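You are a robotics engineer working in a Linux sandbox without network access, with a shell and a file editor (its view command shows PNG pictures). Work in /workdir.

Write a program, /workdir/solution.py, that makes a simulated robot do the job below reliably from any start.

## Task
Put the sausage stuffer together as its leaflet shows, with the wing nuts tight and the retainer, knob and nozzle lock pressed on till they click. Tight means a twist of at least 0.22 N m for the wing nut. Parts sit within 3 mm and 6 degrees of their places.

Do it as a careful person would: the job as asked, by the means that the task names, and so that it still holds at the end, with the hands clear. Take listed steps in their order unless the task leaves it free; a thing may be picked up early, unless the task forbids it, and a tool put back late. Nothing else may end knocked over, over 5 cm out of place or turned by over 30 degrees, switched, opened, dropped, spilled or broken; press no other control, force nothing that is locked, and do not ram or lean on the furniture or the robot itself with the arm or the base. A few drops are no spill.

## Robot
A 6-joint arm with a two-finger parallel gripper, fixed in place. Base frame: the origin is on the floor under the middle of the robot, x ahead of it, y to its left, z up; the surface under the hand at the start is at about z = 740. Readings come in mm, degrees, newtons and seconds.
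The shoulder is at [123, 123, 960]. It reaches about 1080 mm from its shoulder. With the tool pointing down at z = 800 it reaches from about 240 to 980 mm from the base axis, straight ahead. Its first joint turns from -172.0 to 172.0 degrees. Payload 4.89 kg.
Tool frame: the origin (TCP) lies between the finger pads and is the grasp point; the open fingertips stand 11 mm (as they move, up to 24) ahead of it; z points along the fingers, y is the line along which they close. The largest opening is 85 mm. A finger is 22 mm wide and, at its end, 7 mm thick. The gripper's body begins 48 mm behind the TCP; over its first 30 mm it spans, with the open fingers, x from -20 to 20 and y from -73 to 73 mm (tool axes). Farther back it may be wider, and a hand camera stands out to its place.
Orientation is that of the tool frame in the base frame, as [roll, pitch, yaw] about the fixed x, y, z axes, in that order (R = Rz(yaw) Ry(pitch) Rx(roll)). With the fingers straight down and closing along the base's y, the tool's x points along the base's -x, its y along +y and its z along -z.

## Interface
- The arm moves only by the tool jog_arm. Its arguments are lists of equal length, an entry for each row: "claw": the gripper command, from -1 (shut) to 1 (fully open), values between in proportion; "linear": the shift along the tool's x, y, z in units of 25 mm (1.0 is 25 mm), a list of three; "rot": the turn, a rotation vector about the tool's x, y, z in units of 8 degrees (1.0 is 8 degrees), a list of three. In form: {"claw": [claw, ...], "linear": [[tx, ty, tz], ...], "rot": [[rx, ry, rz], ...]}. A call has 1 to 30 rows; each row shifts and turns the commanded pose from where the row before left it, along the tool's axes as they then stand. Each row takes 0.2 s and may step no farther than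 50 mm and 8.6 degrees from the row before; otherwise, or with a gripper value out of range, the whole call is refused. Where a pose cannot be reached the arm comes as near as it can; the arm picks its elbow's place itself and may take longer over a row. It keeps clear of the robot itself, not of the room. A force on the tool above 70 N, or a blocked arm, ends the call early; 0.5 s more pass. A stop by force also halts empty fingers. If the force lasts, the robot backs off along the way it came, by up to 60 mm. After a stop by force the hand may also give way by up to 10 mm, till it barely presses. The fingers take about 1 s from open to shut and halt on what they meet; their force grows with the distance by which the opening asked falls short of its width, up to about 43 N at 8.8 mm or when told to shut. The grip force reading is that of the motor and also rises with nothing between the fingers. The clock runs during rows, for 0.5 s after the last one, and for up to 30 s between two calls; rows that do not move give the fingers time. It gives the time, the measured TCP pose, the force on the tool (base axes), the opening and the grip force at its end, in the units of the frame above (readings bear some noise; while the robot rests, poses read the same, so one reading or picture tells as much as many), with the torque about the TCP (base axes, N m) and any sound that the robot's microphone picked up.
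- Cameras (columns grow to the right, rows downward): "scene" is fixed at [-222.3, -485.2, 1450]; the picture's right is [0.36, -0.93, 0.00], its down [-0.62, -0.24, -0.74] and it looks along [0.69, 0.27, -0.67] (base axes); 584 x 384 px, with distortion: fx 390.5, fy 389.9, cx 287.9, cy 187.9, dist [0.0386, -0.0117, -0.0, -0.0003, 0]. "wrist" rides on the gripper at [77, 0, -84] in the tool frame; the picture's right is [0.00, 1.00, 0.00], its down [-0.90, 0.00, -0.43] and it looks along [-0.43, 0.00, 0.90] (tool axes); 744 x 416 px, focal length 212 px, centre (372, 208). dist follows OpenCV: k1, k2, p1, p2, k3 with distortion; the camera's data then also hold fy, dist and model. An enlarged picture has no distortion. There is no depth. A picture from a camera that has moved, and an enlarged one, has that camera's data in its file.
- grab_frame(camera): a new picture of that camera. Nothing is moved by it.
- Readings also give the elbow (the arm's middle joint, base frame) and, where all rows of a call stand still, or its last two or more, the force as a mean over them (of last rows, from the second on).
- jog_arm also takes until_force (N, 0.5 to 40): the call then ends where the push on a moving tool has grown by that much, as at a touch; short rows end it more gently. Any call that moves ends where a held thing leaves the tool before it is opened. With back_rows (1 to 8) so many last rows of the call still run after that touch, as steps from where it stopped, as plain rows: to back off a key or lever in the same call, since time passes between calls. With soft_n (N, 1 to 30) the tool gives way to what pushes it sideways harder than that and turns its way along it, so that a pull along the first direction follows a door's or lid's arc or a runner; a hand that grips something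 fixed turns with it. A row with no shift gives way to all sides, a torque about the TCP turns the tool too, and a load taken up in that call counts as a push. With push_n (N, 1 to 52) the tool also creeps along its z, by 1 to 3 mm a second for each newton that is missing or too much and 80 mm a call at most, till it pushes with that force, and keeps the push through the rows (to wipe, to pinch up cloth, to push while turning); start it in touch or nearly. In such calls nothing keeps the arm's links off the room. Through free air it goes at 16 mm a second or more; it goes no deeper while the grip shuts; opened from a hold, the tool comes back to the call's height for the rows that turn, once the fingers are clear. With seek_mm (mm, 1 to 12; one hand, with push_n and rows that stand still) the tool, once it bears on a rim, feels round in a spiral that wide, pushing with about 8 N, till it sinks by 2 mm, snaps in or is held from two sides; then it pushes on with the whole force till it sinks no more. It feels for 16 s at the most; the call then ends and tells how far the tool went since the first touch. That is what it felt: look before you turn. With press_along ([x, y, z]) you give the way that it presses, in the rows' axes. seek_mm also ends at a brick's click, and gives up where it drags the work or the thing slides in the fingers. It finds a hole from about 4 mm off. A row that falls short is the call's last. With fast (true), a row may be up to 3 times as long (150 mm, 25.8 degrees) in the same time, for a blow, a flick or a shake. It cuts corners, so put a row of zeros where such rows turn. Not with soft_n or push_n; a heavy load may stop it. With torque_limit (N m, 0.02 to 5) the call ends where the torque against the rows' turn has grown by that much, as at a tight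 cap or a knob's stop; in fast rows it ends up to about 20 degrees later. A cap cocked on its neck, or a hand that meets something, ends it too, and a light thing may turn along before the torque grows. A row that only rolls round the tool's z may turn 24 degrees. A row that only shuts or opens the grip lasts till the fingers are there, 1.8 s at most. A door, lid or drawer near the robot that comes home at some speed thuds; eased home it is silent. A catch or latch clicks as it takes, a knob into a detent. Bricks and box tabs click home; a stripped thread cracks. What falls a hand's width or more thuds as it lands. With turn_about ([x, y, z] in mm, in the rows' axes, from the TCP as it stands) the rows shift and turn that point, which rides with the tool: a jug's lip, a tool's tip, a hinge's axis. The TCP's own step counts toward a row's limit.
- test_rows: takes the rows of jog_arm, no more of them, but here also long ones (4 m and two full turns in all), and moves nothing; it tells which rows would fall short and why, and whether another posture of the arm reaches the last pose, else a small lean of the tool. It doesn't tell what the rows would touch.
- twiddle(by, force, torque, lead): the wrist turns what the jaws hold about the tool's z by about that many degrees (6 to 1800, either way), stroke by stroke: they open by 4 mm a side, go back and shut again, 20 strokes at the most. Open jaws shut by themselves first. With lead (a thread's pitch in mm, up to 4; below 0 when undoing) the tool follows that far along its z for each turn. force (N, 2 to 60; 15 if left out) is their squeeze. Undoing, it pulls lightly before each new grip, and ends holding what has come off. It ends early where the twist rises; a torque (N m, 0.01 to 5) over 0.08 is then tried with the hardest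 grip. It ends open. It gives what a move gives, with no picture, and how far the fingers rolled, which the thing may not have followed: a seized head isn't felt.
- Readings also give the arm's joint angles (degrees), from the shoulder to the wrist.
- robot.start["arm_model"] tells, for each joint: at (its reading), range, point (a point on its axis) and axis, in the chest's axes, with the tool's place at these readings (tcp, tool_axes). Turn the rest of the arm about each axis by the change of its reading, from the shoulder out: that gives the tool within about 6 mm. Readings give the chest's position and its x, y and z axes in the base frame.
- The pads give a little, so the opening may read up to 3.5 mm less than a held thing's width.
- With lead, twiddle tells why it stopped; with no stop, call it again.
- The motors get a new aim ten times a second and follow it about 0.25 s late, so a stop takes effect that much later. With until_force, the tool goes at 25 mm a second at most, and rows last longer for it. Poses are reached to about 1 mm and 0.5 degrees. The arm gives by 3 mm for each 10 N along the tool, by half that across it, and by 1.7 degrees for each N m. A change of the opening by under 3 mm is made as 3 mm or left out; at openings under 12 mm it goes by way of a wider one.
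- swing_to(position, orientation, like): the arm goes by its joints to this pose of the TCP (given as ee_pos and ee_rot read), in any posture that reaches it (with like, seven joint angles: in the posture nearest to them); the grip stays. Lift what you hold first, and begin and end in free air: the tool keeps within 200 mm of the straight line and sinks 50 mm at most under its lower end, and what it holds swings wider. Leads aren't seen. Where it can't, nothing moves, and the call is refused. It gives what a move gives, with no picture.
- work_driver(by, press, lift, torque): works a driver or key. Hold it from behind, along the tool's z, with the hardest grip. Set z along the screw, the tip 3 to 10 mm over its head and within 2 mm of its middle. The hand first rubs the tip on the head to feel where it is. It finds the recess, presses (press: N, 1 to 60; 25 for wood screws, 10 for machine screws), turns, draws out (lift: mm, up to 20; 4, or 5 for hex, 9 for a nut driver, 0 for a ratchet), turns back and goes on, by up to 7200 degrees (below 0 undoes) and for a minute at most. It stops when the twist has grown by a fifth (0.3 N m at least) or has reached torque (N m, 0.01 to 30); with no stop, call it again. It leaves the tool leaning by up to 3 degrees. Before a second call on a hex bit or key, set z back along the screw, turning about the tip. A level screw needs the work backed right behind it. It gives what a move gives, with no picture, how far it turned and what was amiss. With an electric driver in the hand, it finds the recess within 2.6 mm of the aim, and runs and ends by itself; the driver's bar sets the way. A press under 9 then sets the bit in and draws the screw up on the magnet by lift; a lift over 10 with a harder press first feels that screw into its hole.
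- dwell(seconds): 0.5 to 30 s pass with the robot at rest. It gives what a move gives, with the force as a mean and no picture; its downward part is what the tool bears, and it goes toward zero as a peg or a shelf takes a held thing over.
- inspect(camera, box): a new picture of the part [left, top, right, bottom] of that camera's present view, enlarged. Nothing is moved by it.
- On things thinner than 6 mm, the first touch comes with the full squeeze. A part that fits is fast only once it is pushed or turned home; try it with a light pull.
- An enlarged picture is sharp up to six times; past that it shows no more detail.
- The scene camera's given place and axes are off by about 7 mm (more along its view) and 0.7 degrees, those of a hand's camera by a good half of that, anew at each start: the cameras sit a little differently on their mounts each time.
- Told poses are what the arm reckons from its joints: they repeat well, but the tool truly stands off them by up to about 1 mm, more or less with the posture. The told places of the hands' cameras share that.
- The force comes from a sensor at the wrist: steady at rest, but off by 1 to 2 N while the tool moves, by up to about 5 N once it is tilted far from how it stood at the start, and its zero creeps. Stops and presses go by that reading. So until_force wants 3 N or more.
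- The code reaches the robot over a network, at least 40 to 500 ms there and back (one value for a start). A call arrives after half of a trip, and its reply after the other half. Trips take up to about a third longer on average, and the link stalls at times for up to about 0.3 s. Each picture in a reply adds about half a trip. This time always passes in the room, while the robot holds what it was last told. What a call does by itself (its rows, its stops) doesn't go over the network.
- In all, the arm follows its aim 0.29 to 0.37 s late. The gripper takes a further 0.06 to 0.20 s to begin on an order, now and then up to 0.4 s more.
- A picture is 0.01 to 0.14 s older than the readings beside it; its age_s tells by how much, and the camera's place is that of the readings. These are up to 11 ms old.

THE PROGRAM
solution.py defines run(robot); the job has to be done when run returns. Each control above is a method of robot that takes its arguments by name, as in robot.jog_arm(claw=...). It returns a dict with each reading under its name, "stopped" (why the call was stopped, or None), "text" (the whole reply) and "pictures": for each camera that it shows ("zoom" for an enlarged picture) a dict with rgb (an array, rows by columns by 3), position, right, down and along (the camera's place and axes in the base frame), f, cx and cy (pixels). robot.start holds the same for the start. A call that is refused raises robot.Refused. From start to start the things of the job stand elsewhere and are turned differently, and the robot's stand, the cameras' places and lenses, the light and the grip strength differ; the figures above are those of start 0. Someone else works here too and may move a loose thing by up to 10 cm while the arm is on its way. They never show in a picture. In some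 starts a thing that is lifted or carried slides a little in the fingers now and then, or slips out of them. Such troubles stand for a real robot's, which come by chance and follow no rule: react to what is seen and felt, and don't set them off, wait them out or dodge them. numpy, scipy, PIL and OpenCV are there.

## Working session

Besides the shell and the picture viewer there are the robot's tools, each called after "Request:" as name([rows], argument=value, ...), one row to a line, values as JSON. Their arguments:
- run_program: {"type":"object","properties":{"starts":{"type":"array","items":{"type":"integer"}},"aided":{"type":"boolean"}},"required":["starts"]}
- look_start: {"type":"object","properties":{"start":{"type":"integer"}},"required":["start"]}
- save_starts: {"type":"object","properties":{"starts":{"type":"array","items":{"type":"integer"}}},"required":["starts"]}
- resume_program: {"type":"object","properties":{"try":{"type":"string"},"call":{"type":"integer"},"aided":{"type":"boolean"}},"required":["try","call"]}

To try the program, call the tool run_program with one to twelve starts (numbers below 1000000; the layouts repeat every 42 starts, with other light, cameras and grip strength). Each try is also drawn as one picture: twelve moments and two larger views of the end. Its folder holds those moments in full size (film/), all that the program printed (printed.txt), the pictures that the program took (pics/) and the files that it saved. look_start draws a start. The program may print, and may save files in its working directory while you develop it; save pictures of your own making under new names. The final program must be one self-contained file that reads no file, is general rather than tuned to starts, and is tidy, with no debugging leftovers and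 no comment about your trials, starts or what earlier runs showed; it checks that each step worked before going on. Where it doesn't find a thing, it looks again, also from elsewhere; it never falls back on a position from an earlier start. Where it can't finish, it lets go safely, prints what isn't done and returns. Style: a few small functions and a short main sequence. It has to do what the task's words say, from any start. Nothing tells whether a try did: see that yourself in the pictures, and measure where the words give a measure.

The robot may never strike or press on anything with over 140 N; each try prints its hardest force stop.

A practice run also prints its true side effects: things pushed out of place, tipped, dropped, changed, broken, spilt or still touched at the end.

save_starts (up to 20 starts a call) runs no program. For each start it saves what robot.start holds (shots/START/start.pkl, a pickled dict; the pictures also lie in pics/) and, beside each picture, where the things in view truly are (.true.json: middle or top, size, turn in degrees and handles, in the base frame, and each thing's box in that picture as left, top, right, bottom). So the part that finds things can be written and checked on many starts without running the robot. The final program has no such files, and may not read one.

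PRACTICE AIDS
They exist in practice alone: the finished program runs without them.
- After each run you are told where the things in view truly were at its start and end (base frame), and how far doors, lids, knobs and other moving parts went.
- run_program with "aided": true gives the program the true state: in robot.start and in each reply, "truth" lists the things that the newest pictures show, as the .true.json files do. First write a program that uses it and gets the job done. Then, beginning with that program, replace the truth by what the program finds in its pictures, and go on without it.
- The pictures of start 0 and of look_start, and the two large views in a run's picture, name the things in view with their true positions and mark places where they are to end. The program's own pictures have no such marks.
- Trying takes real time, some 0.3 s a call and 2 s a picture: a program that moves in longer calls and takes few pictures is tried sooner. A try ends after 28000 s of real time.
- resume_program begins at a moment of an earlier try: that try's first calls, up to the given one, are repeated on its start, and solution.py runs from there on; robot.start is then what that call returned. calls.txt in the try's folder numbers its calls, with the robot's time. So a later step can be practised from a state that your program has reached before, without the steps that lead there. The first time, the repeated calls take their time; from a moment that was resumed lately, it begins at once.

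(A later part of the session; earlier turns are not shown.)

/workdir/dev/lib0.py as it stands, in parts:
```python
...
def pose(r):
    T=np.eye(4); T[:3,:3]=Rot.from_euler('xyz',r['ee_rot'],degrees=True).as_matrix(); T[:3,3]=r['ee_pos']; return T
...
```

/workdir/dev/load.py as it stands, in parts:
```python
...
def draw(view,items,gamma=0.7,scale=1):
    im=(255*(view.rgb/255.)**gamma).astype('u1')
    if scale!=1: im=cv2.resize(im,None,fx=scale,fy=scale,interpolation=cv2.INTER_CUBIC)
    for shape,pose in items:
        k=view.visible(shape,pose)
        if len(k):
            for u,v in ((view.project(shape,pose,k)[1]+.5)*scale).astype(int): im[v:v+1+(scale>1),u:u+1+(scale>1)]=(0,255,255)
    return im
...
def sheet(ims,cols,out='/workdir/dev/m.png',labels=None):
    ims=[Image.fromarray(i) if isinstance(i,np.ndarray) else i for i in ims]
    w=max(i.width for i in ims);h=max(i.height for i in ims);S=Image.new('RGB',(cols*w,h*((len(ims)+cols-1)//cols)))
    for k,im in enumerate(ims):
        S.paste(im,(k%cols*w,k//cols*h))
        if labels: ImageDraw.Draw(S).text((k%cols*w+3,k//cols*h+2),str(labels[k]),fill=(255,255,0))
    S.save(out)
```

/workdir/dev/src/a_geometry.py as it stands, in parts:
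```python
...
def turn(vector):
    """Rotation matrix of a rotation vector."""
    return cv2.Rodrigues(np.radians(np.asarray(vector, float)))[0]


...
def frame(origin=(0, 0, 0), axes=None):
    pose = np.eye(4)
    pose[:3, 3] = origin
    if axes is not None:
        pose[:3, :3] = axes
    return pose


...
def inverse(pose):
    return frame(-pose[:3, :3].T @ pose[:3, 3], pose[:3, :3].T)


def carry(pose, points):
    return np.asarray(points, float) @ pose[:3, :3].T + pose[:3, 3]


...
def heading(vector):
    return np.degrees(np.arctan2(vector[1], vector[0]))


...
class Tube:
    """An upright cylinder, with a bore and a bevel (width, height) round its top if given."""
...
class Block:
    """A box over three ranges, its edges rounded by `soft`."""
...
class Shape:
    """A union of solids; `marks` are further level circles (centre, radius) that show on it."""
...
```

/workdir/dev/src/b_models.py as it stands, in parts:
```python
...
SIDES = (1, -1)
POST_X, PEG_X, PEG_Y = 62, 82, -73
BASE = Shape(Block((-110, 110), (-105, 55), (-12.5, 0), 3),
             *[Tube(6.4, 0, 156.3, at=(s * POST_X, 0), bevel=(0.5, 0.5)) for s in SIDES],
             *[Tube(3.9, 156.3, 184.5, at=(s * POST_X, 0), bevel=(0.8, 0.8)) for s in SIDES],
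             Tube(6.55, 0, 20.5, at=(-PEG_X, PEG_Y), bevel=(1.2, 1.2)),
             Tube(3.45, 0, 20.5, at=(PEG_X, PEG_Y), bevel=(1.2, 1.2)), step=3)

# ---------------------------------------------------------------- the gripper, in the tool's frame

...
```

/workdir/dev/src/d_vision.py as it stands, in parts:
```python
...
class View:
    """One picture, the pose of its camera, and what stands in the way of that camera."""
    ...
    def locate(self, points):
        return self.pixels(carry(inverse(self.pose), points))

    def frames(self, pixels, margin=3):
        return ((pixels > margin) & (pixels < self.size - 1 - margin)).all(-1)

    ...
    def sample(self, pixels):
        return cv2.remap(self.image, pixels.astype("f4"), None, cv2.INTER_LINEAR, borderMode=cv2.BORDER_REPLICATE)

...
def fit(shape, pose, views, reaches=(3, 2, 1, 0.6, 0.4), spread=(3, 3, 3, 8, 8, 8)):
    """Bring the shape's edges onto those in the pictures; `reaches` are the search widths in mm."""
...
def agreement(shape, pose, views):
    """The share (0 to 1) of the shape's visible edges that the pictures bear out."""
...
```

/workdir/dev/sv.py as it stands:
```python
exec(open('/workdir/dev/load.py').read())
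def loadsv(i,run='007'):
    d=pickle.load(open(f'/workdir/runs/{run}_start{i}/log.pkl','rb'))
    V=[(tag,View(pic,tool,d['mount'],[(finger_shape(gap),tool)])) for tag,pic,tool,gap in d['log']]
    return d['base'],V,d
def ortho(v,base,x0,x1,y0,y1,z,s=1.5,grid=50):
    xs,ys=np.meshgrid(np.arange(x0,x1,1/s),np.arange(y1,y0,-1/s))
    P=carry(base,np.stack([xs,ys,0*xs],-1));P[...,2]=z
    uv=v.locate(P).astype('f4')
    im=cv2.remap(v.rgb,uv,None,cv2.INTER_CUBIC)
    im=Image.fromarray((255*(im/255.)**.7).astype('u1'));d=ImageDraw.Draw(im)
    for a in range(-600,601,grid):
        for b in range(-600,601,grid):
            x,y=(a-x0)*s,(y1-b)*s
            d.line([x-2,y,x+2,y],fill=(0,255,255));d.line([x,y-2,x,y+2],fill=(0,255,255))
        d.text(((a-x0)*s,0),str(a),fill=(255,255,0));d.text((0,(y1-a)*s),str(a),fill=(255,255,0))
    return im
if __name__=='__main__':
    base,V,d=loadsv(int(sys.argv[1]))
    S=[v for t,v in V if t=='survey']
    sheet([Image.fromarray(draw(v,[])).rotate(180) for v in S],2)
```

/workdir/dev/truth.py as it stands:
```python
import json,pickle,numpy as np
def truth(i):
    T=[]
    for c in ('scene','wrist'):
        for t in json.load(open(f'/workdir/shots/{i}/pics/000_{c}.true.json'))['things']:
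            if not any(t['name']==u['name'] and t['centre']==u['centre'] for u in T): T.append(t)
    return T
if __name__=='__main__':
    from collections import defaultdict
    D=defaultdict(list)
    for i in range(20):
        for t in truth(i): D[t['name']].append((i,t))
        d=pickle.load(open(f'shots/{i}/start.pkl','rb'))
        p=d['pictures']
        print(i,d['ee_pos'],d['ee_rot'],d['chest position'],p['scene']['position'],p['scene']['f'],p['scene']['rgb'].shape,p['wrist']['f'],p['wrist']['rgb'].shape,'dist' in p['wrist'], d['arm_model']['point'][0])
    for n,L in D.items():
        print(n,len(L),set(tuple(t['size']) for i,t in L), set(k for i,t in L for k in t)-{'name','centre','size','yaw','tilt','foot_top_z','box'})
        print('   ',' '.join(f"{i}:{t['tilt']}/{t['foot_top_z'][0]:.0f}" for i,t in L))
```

View /workdir/dev/m.png

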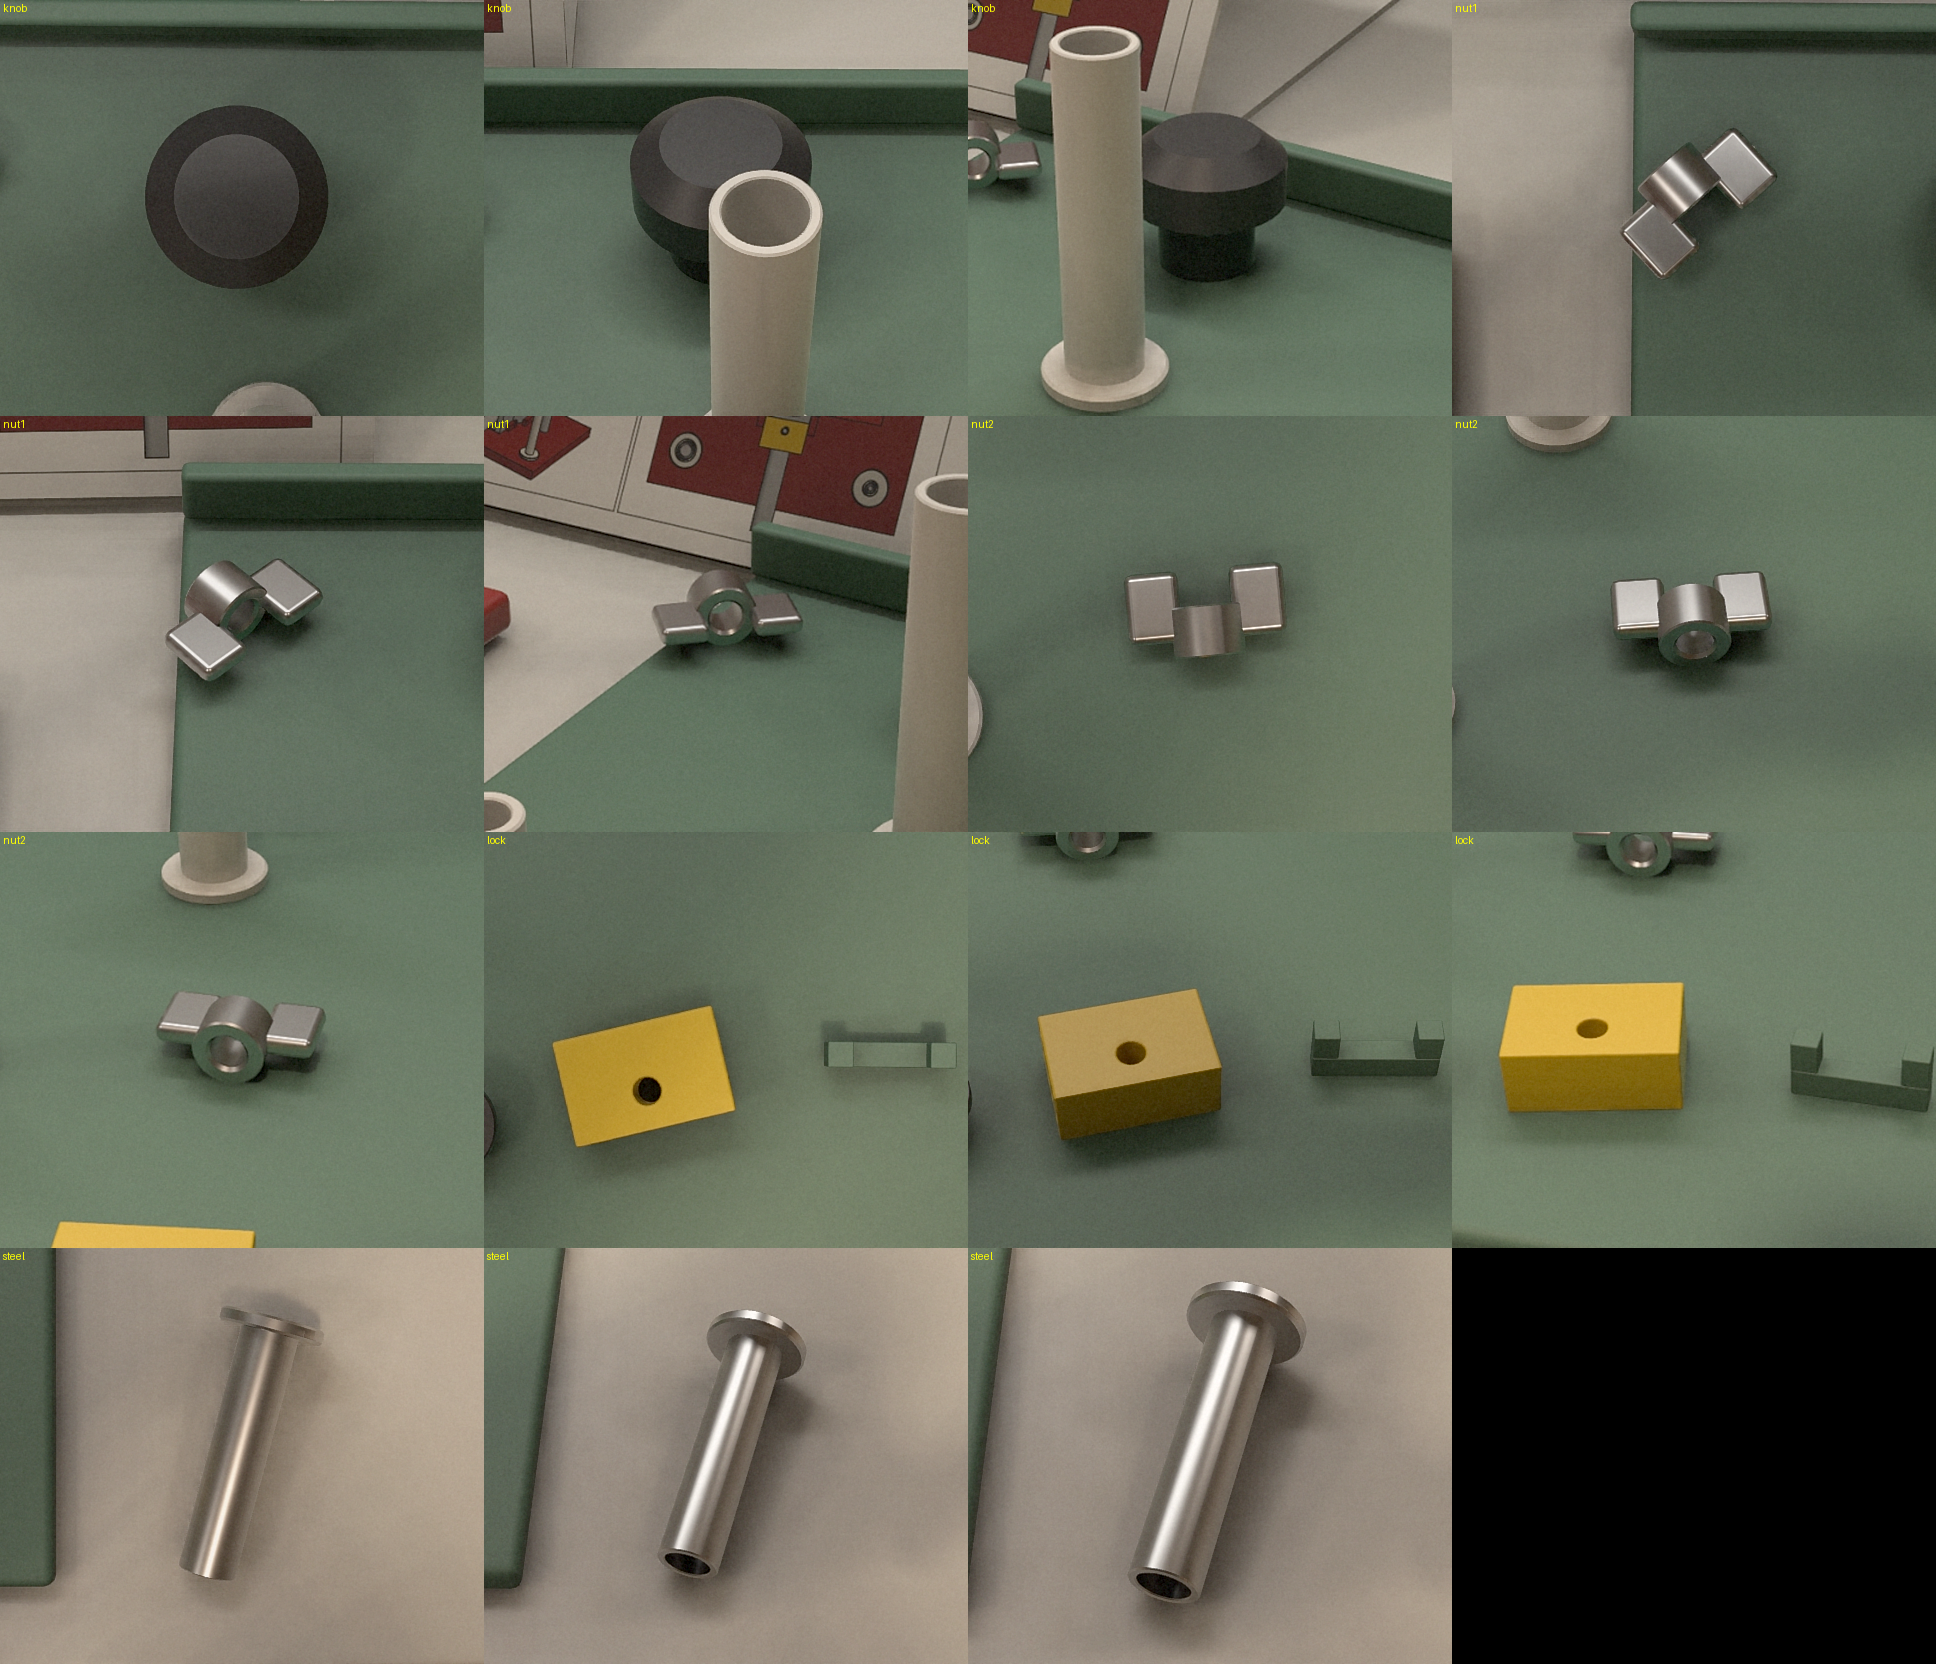

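```bash
cd /workdir/dev; cat > t6.py <<'EOF'
exec(open('/workdir/dev/sv.py').read().split("if __name__")[0])
from truth import truth
from collections import defaultdict
D=defaultdict(list)
def feat(c): 
    l=np.log(c+4); return np.stack([l[...,1]-(l[...,0]+l[...,2])/2,l[...,0]-l[...,2],l.mean(-1)],-1)
ring={'gasket':(21,2),'piston seal':(19,3),'retainer disc':(14,5),'washer':(8,1.5),'palm knob':(10,10),'guide bush':(11,8),'nozzle lock':(9,4),'cross head':(18,4),'plunger':(18,-83),'wide nozzle':(8,0),'thin nozzle':(5,0),'outlet cup':(22,10),'barrel':(24,30),'wing nut':(6,0),'steel nozzle':(4,0)}
for i in (0,2,3,4,5,7,8,9,10,11,13,17):
    base,V,d=loadsv(i);S=[v for t,v in V if t=='survey']
    a=np.linspace(0,6.28,16,endpoint=False)
    for v in S:
        def at(P):
            uv=v.locate(P);uv=uv[v.frames(uv)]
            return feat(v.sample(uv[None])[0]) if len(uv)>7 else None
        s=np.sign(carry(inverse(base),v.pose[:3,3])[0])
        tab=at(carry(base,np.c_[s*np.r_[np.full(30,135),np.full(30,480)],np.tile(np.linspace(-230,80,30),2),np.full(60,-15)]))
        tab=np.median(tab,0);D['table abs'].append(tab[None])
        g=np.random.rand(200,2);m=at(carry(base,np.c_[s*(190+200*g[:,0]),-190+260*g[:,1],np.full(200,-5)]));D['mat'].append(np.median(m,0)[None]-tab)
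        for t in truth(i):
            if t['name'] in ring:
                r,z=ring[t['name']];f=at(np.array(t['centre'])+np.c_[r*np.cos(a),r*np.sin(a),z+0*a])
                if f is not None: D[t['name']].append(f-tab)
for n,L in D.items():
    L=np.vstack(L);print(f'{n:15}',*[np.percentile(L[:,k],[2,15,50,85,98]) for k in range(3)])
EOF
python t6.py
```

```text
table abs       [0.   0.01 0.02 0.04 0.04] [0.03 0.11 0.16 0.23 0.25] [4.68 4.83 5.   5.13 5.29]
mat             [0.16 0.17 0.19 0.2  0.2 ] [-0.2  -0.18 -0.17 -0.15 -0.14] [-0.86 -0.77 -0.71 -0.61 -0.57]
washer          [-0.04 -0.03 -0.02 -0.01  0.  ] [-0.13 -0.1  -0.07 -0.02  0.04] [-1.56 -1.4  -1.13 -0.87 -0.59]
steel nozzle    [-0.03 -0.02 -0.01  0.    0.05] [-0.18 -0.09 -0.04  0.04  0.11] [-1.1  -0.89 -0.41  0.08  0.42]
wide nozzle     [-0.01  0.    0.03  0.05  0.1 ] [-0.05 -0.03  0.01  0.08  0.21] [-2.1  -0.63 -0.32 -0.1   0.2 ]
thin nozzle     [-0.01 -0.    0.04  0.07  0.12] [-0.08 -0.03  0.    0.06  0.14] [-1.63 -0.74 -0.5   0.    0.12]
wing nut        [-0.03 -0.02  0.    0.12  0.19] [-0.18 -0.14 -0.05  0.03  0.11] [-1.53 -1.21 -0.8  -0.19  0.35]
guide bush      [0.04 0.2  0.36 0.41 0.63] [-0.06  0.32  0.96  1.3   1.98] [-1.47 -0.78 -0.09  0.24  0.38]
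palm knob       [-0.04 -0.02 -0.02 -0.01  0.03] [-0.15 -0.13 -0.09 -0.06 -0.04] [-1.86 -1.45 -0.96 -0.75 -0.58]
outlet cup      [-0.03 -0.02 -0.02 -0.    0.18] [-0.18 -0.13 -0.09 -0.06 -0.01] [-1.46 -1.05 -0.32  0.17  0.41]
gasket          [-0.31 -0.29 -0.28 -0.27 -0.26] [1.03 1.07 1.11 1.15 1.2 ] [-0.87 -0.83 -0.78 -0.74 -0.71]
piston seal     [-0.05 -0.04 -0.03 -0.02  0.  ] [-1.26 -1.21 -1.16 -1.12 -1.08] [-0.75 -0.7  -0.62 -0.58 -0.54]
cross head      [-0.54 -0.49 -0.45 -0.35 -0.21] [0.31 0.66 0.93 1.08 1.23] [-1.3  -1.18 -1.01 -0.78 -0.4 ]
retainer disc   [-0.01 -0.01 -0.   -0.    0.  ] [-0.05 -0.03 -0.02 -0.    0.01] [0.   0.12 0.21 0.27 0.32]
plunger         [-0.01 -0.01 -0.    0.01  0.07] [-0.08 -0.05 -0.03 -0.02  0.03] [-0.59 -0.16  0.11  0.24  0.3 ]
barrel          [-0.2  -0.01  0.04  0.17  0.26] [-0.24 -0.14 -0.06  0.06  0.65] [-2.72 -2.07 -1.26 -0.79  0.07]
```

```bash
cd /workdir/dev; python - <<'EOF'
import re
p='src/b_models.py';s=open(p).read()
old=s[s.index('# ---------------------------------------------------------------- the gripper'):]
head=s[:s.index('# ---------------------------------------------------------------- the gripper')].rstrip('\n')
new=head+'''
MAT = Shape(Block((-128, 128), (-163, 163), (-10, 0), 1), Block((-128, 128), (157, 163), (0, 16), 1), step=6)


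class Kind:
    """A kind of part, its origin in the middle of its underside.

    `symmetry` is the turn about z that leaves it the same (0 for a round part), and `tilts` are the turns
    about x at which it commonly rests.
    """

    def __init__(self, name, paint, shape, symmetry=0, tilts=(0,), count=1):
        self.name, self.paint, self.shape = name, paint, shape
        self.symmetry, self.tilts, self.count = symmetry, tilts, count


def nozzle(radius, length):
    return Shape(Tube(15, 0, 3, radius - 2.1), Tube(radius, 3, length, radius - 2.1))


CUP = Kind("outlet cup", "grey", Shape(
    Tube(29.3, 0, 32), Tube(29.3, 32, 48, 26.8), Block((-18.7, 18.7), (-49.5, -20), (0, 31.5)),
    *[Block((s * 16, s * 18.7), (-58, -49.5), (0, 31.5)) for s in SIDES],
    *[Block((s * 11, s * 18.7), (-58, -54.5), (0, 31.5)) for s in SIDES],
    Tube(3, 31.5, 43, at=(0, -42), bevel=(0.7, 0.7)), marks=[((0, 0, 32), 10.9)]), symmetry=360)
GASKET = Kind("gasket", "red", Shape(Tube(26, 0, 5, 17)))
PLUNGER = Kind("plunger", "grey", Shape(Tube(23, 0, 8), Tube(14, 8, 12.3), Tube(6, 12.3, 178)))
SEAL = Kind("piston seal", "blue", Shape(Tube(23, 0, 6, 14.5)))
RETAINER = Kind("retainer disc", "grey", Shape(Tube(22, 0, 11, 6.2, bevel=(1.7, 1.7))), tilts=(0, 24))
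BARREL = Kind("barrel", None, Shape(Tube(26, 0, 120, 24)))
HEAD = Kind("cross head", "red", Shape(Block((-78, 78), (-24, 24), (0, 12)), marks=[
    ((0, 0, 12), 10.1), *[((s * POST_X, 0, 12), 4.6) for s in SIDES]]), symmetry=180)
BUSH = Kind("guide bush", "yellow", Shape(Tube(9.55, 0, 10, 6.6), Tube(15, 10, 21, 6.6)), tilts=range(0, 181, 30))
WASHER = Kind("washer", "grey", Shape(Tube(12, 0, 3, 4.7), step=1), count=2)
NUT = Kind("wing nut", "grey", Shape(Tube(8.5, 0, 11.5, 4.2), *[
    Block((s * 6, s * 19), (-2.5, 2.5), (4, 21), 1.5) for s in SIDES], step=1), 180, (0, 90), count=2)
KNOB = Kind("palm knob", "grey", Shape(Tube(12.75, 0, 19), Tube(21, 19, 37, bevel=(7, 6))), tilts=(0, 65, 90))
STEEL = Kind("steel nozzle", "grey", nozzle(8.3, 75), tilts=(85, 100))
LOCK = Kind("nozzle lock", "yellow", Shape(Block((-19, 19), (-16, 9), (0, 16)), marks=[((0, 0, 16), 3.3)]), 360)
WIDE = Kind("wide nozzle", "grey", nozzle(9.5, 85), tilts=(0, 94))
THIN = Kind("thin nozzle", "grey", nozzle(6.2, 65), tilts=(0, 98))
KINDS = (CUP, GASKET, PLUNGER, SEAL, RETAINER, BARREL, HEAD, BUSH, WASHER, NUT, KNOB, STEEL, LOCK, WIDE, THIN)


'''+old
open(p,'w').write(new)
EOF
cat > t7.py <<'EOF'
exec(open('/workdir/dev/sv.py').read().split("if __name__")[0])
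ims=[]
for i in (0,2,3,4,5,7,8,9,10,11,13,17):
    base,V,d=loadsv(i);S=[v for t,v in V if t=='survey']
    for s,W in ((1,S[:4]),(-1,S[4:])):
        P=base@frame((s*298,-52,0));P[2,3]=750
        P=fit(MAT,P,W,(25,18,12,8,4,2,1),(30,30,.1,.02,.02,10))
        q=inverse(base)@P;print(i,s,q[:3,3],round(heading(q[:3,0]),1),round(agreement(MAT,P,W),2))
        if i in (0,4): ims+=[draw(v,[(MAT,P)])[::-1,::-1] for v in W[2:]]
sheet(ims,2)
EOF
python t7.py
```

```text
0 1 [283.25 -56.89  -5.08] -1.6 0.6
0 -1 [-301.56  -52.31   -4.92] -0.9 0.51
2 1 [290.71 -50.19  -4.83] 0.5 0.4
2 -1 [-299.47  -67.66   -4.95] -0.0 0.34
3 1 [289.95 -50.03  -4.  ] 0.0 0.57
3 -1 [-296.51  -63.86   -3.95] 3.0 0.6
4 1 [281.52 -63.11  -5.23] 0.6 0.52
4 -1 [-289.47  -50.26   -5.63] -0.2 0.45
5 1 [289.52 -49.71  -4.33] -0.1 0.58
5 -1 [-314.88  -60.31   -5.16] -2.3 0.5
7 1 [289.49 -48.98  -5.53] 0.0 0.58
7 -1 [-313.47  -58.67   -5.44] 1.7 0.5
8 1 [290.08 -48.99  -5.56] 0.6 0.49
8 -1 [-298.02  -56.42   -5.8 ] 2.4 0.41
9 1 [289.5  -50.95  -4.85] 0.1 0.46
9 -1 [-311.74  -53.61   -5.44] -0.8 0.34
10 1 [277.82 -64.24  -5.06] 2.4 0.57
10 -1 [-288.84  -51.58   -5.21] 0.0 0.51
11 1 [289.84 -50.82  -5.01] -0.1 0.38
11 -1 [-289.29  -51.81   -4.84] -0.1 0.5
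13 1 [291.37 -49.19  -5.41] 0.0 0.47
13 -1 [-300.19  -63.17   -4.55] 4.1 0.47
17 1 [288.71 -49.87  -5.14] -0.2 0.57
17 -1 [-305.04  -58.95   -4.3 ] 2.1 0.48
```

View /workdir/dev/m.png

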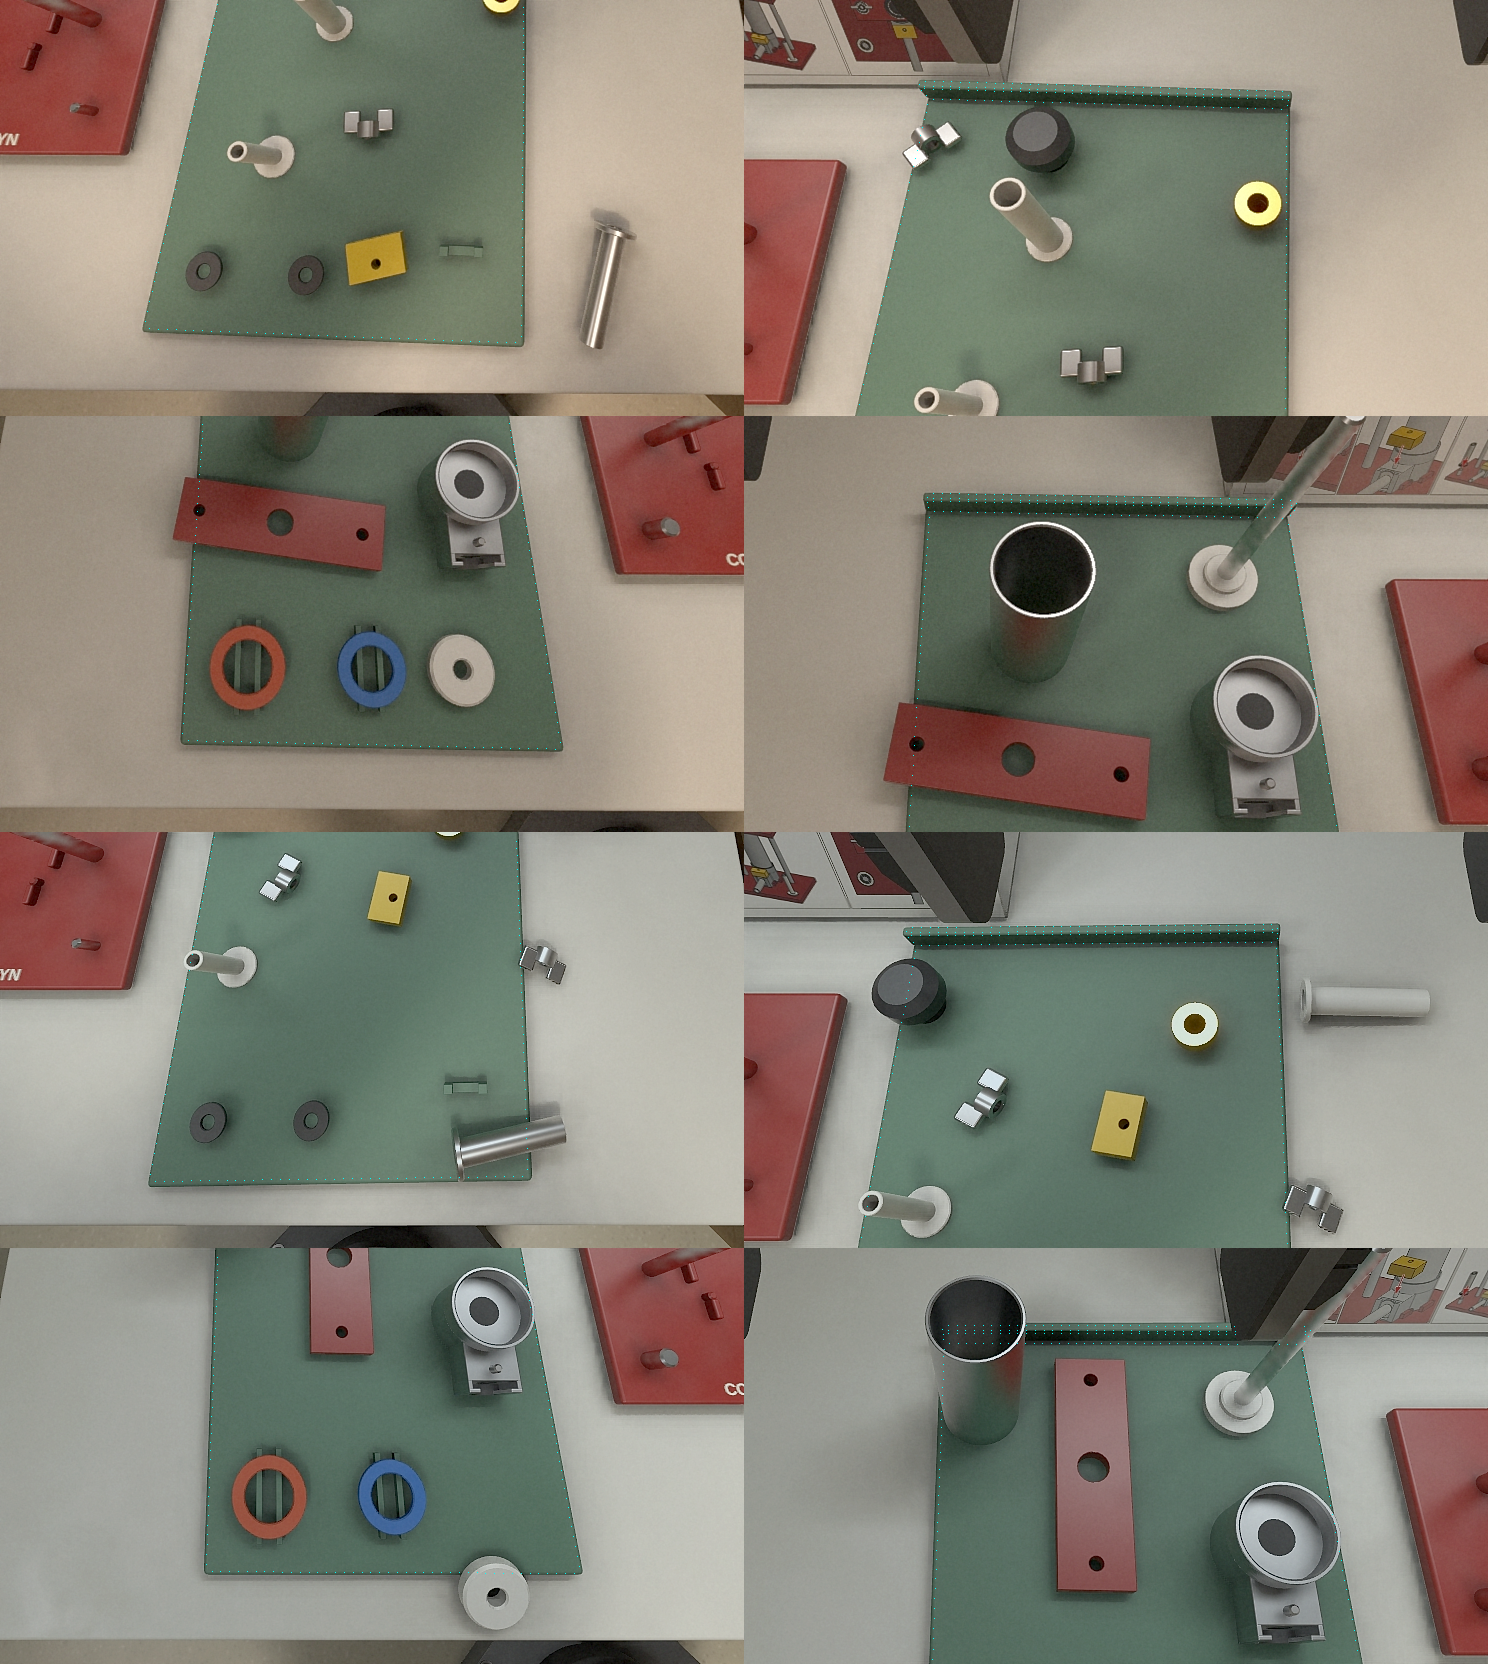

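```bash
cd /workdir/dev; cat > t8.py <<'EOF'
exec(open('/workdir/dev/sv.py').read().split("if __name__")[0])
data=[]
for i in (0,7,17):
    base,V,d=loadsv(i);S=[v for t,v in V if t=='survey']
    P=base@frame((290,-50,0));P[2,3]=750;data.append((P,S[:4],base))
def mk(w,l,t,h): return Shape(Block((-w,w),(-l,l),(-10,0),1),Block((-w,w),(l-t,l),(-10,h),1),step=8)
def sc(x):
    M=mk(*x);return np.mean([agreement(M,fit(M,P,W,(8,4,2,1),(30,30,.1,.02,.02,10)),W) for P,W,b in data])
x=[129,165,7,16];best=sc(x)
for it in range(2):
  for k in range(4):
    for s in (1,-1):
        while True:
            y=list(x);y[k]+=s;v=sc(y)
            if v>best: best,x=v,y
            else: break
print(x,best)
M=mk(*x);ims=[]
for P,W,b in data[:2]:
    P=fit(M,P,W,(8,4,2,1),(30,30,.1,.02,.02,10));print((inverse(b)@P)[:3,3])
    ims.append(ortho(W[2],P,-140,140,-175,-60,758,3,10))
base,V,d=loadsv(7);S=[v for t,v in V if t=='survey'];P=base@frame((-313,-58,0));P[2,3]=750;P=fit(M,P,S[4:],(8,4,2,1),(30,30,.1,.02,.02,10))
ims.append(ortho(S[4],P,-140,140,-175,-60,758,3,10));ims.append(ortho(S[6],P,-140,140,-175,-60,758,3,10))
ims+=[draw(v,[(BASE,base)])[::-1,::-1] for t,v in V if t in('first','cal')][:6]
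sheet(ims,2)
EOF
python t8.py
```

```text
[130, 165, 6, 15] 0.8197213348096494
[283.42 -57.29  -5.53]
[289.75 -50.01  -5.84]
```

View /workdir/dev/m.png

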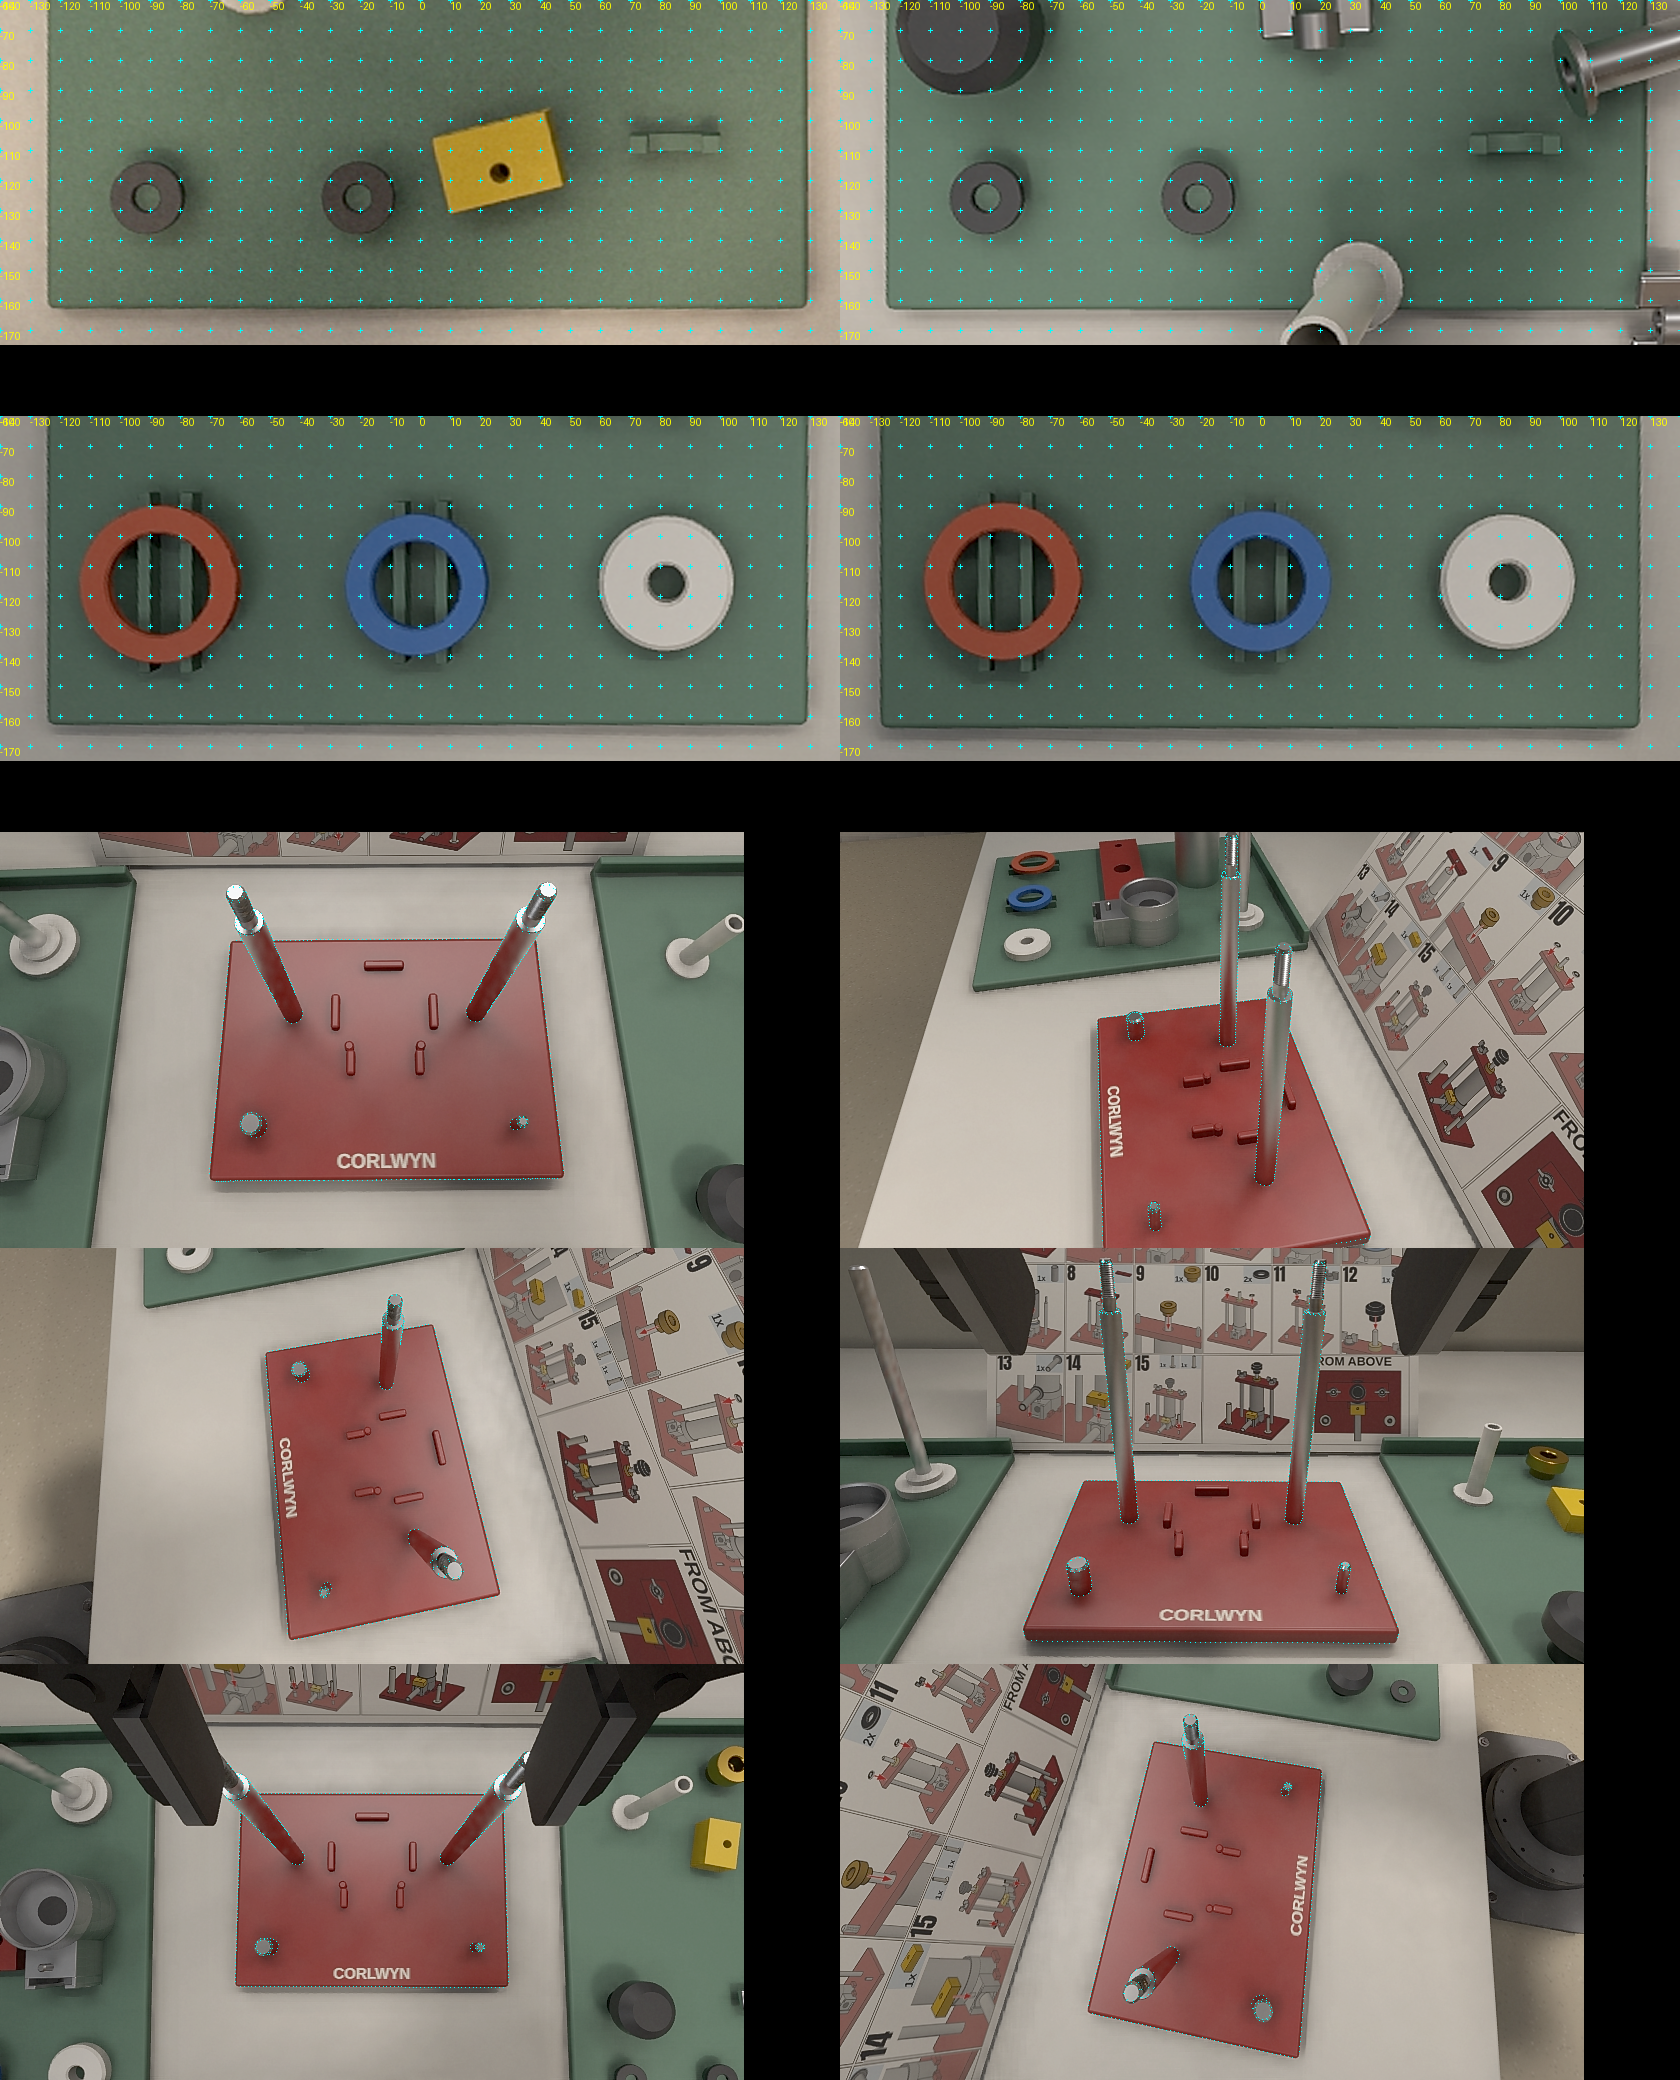

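```bash
cd /workdir/dev; cat > t9.py <<'EOF'
exec(open('/workdir/dev/sv.py').read().split("if __name__")[0])
ims=[]
LEAF=Shape(Block((-205,205),(0,4),(0,290)),step=4)
for i in (0,3,5,7,9,11):
    base,V,d=loadsv(i);v=View(d['scene'])
    P=base@frame((0,128,-15),turn(-25*X))
    ims.append(draw(v,[(LEAF,P),(BASE,base)],scale=1));print(v.rgb.shape)
for i in (3,5):
    base,V,d=loadsv(i);W=[v for t,v in V if t in('first','cal')]
    print(i,[round(agreement(BASE,base,[v]),2) for v in W])
    ims+=[draw(v,[(BASE,base)])[::-1,::-1] for v in (W[0],W[1],W[3])]
sheet(ims,3)
EOF
python t9.py; head -20 ../runs/007_start3/printed.txt
```

```text
(385, 584, 3)
(385, 584, 3)
(385, 584, 3)
(385, 584, 3)
(385, 584, 3)
(385, 584, 3)
3 [np.float64(0.9), np.float64(0.35), np.float64(0.51), np.float64(0.87), np.float64(0.86), np.float64(0.52), np.float64(0.73)]
5 [np.float64(0.9), np.float64(0.8), np.float64(0.73), np.float64(0.87), np.float64(0.86), np.float64(0.55), np.float64(0.37)]
4.6 [ 670. -250. 1069.] [ 0.2 -0.4 -0.1]
9.3 [ 533. -360. 1072.] [-0.3 -0.2 -0. ]
12.0 [ 714. -232. 1078.] [0.1 0.3 0.1]
15.8 [ 552. -137.  964.] [0.3 0.2 0.3]
19.8 [ 671. -256.  994.] [-0.7  0.1  0.1]
23.6 [ 648. -298. 1078.] [-0.2  0.1 -0.1]
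26.3 [ 774. -117. 1072.] [-0.  -0.1  0.3]
base [ 696.74 -275.86  754.28] -135.2342327064977 mount [ 3.91 -0.15 -0.17] [-0.29 -0.09  0.44] 0.7173905502454242
32.0 [ 513. -388. 1063.] [ 0.  -0.1 -0.5]
34.6 [ 392. -507. 1063.] [-0.6  0.1 -1. ]
39.1 [ 811.  -92. 1063.] [-0.4 -0.6 -0.9]
41.5 [ 872.   22. 1063.] [-0.1 -0.2 -0.8]
```

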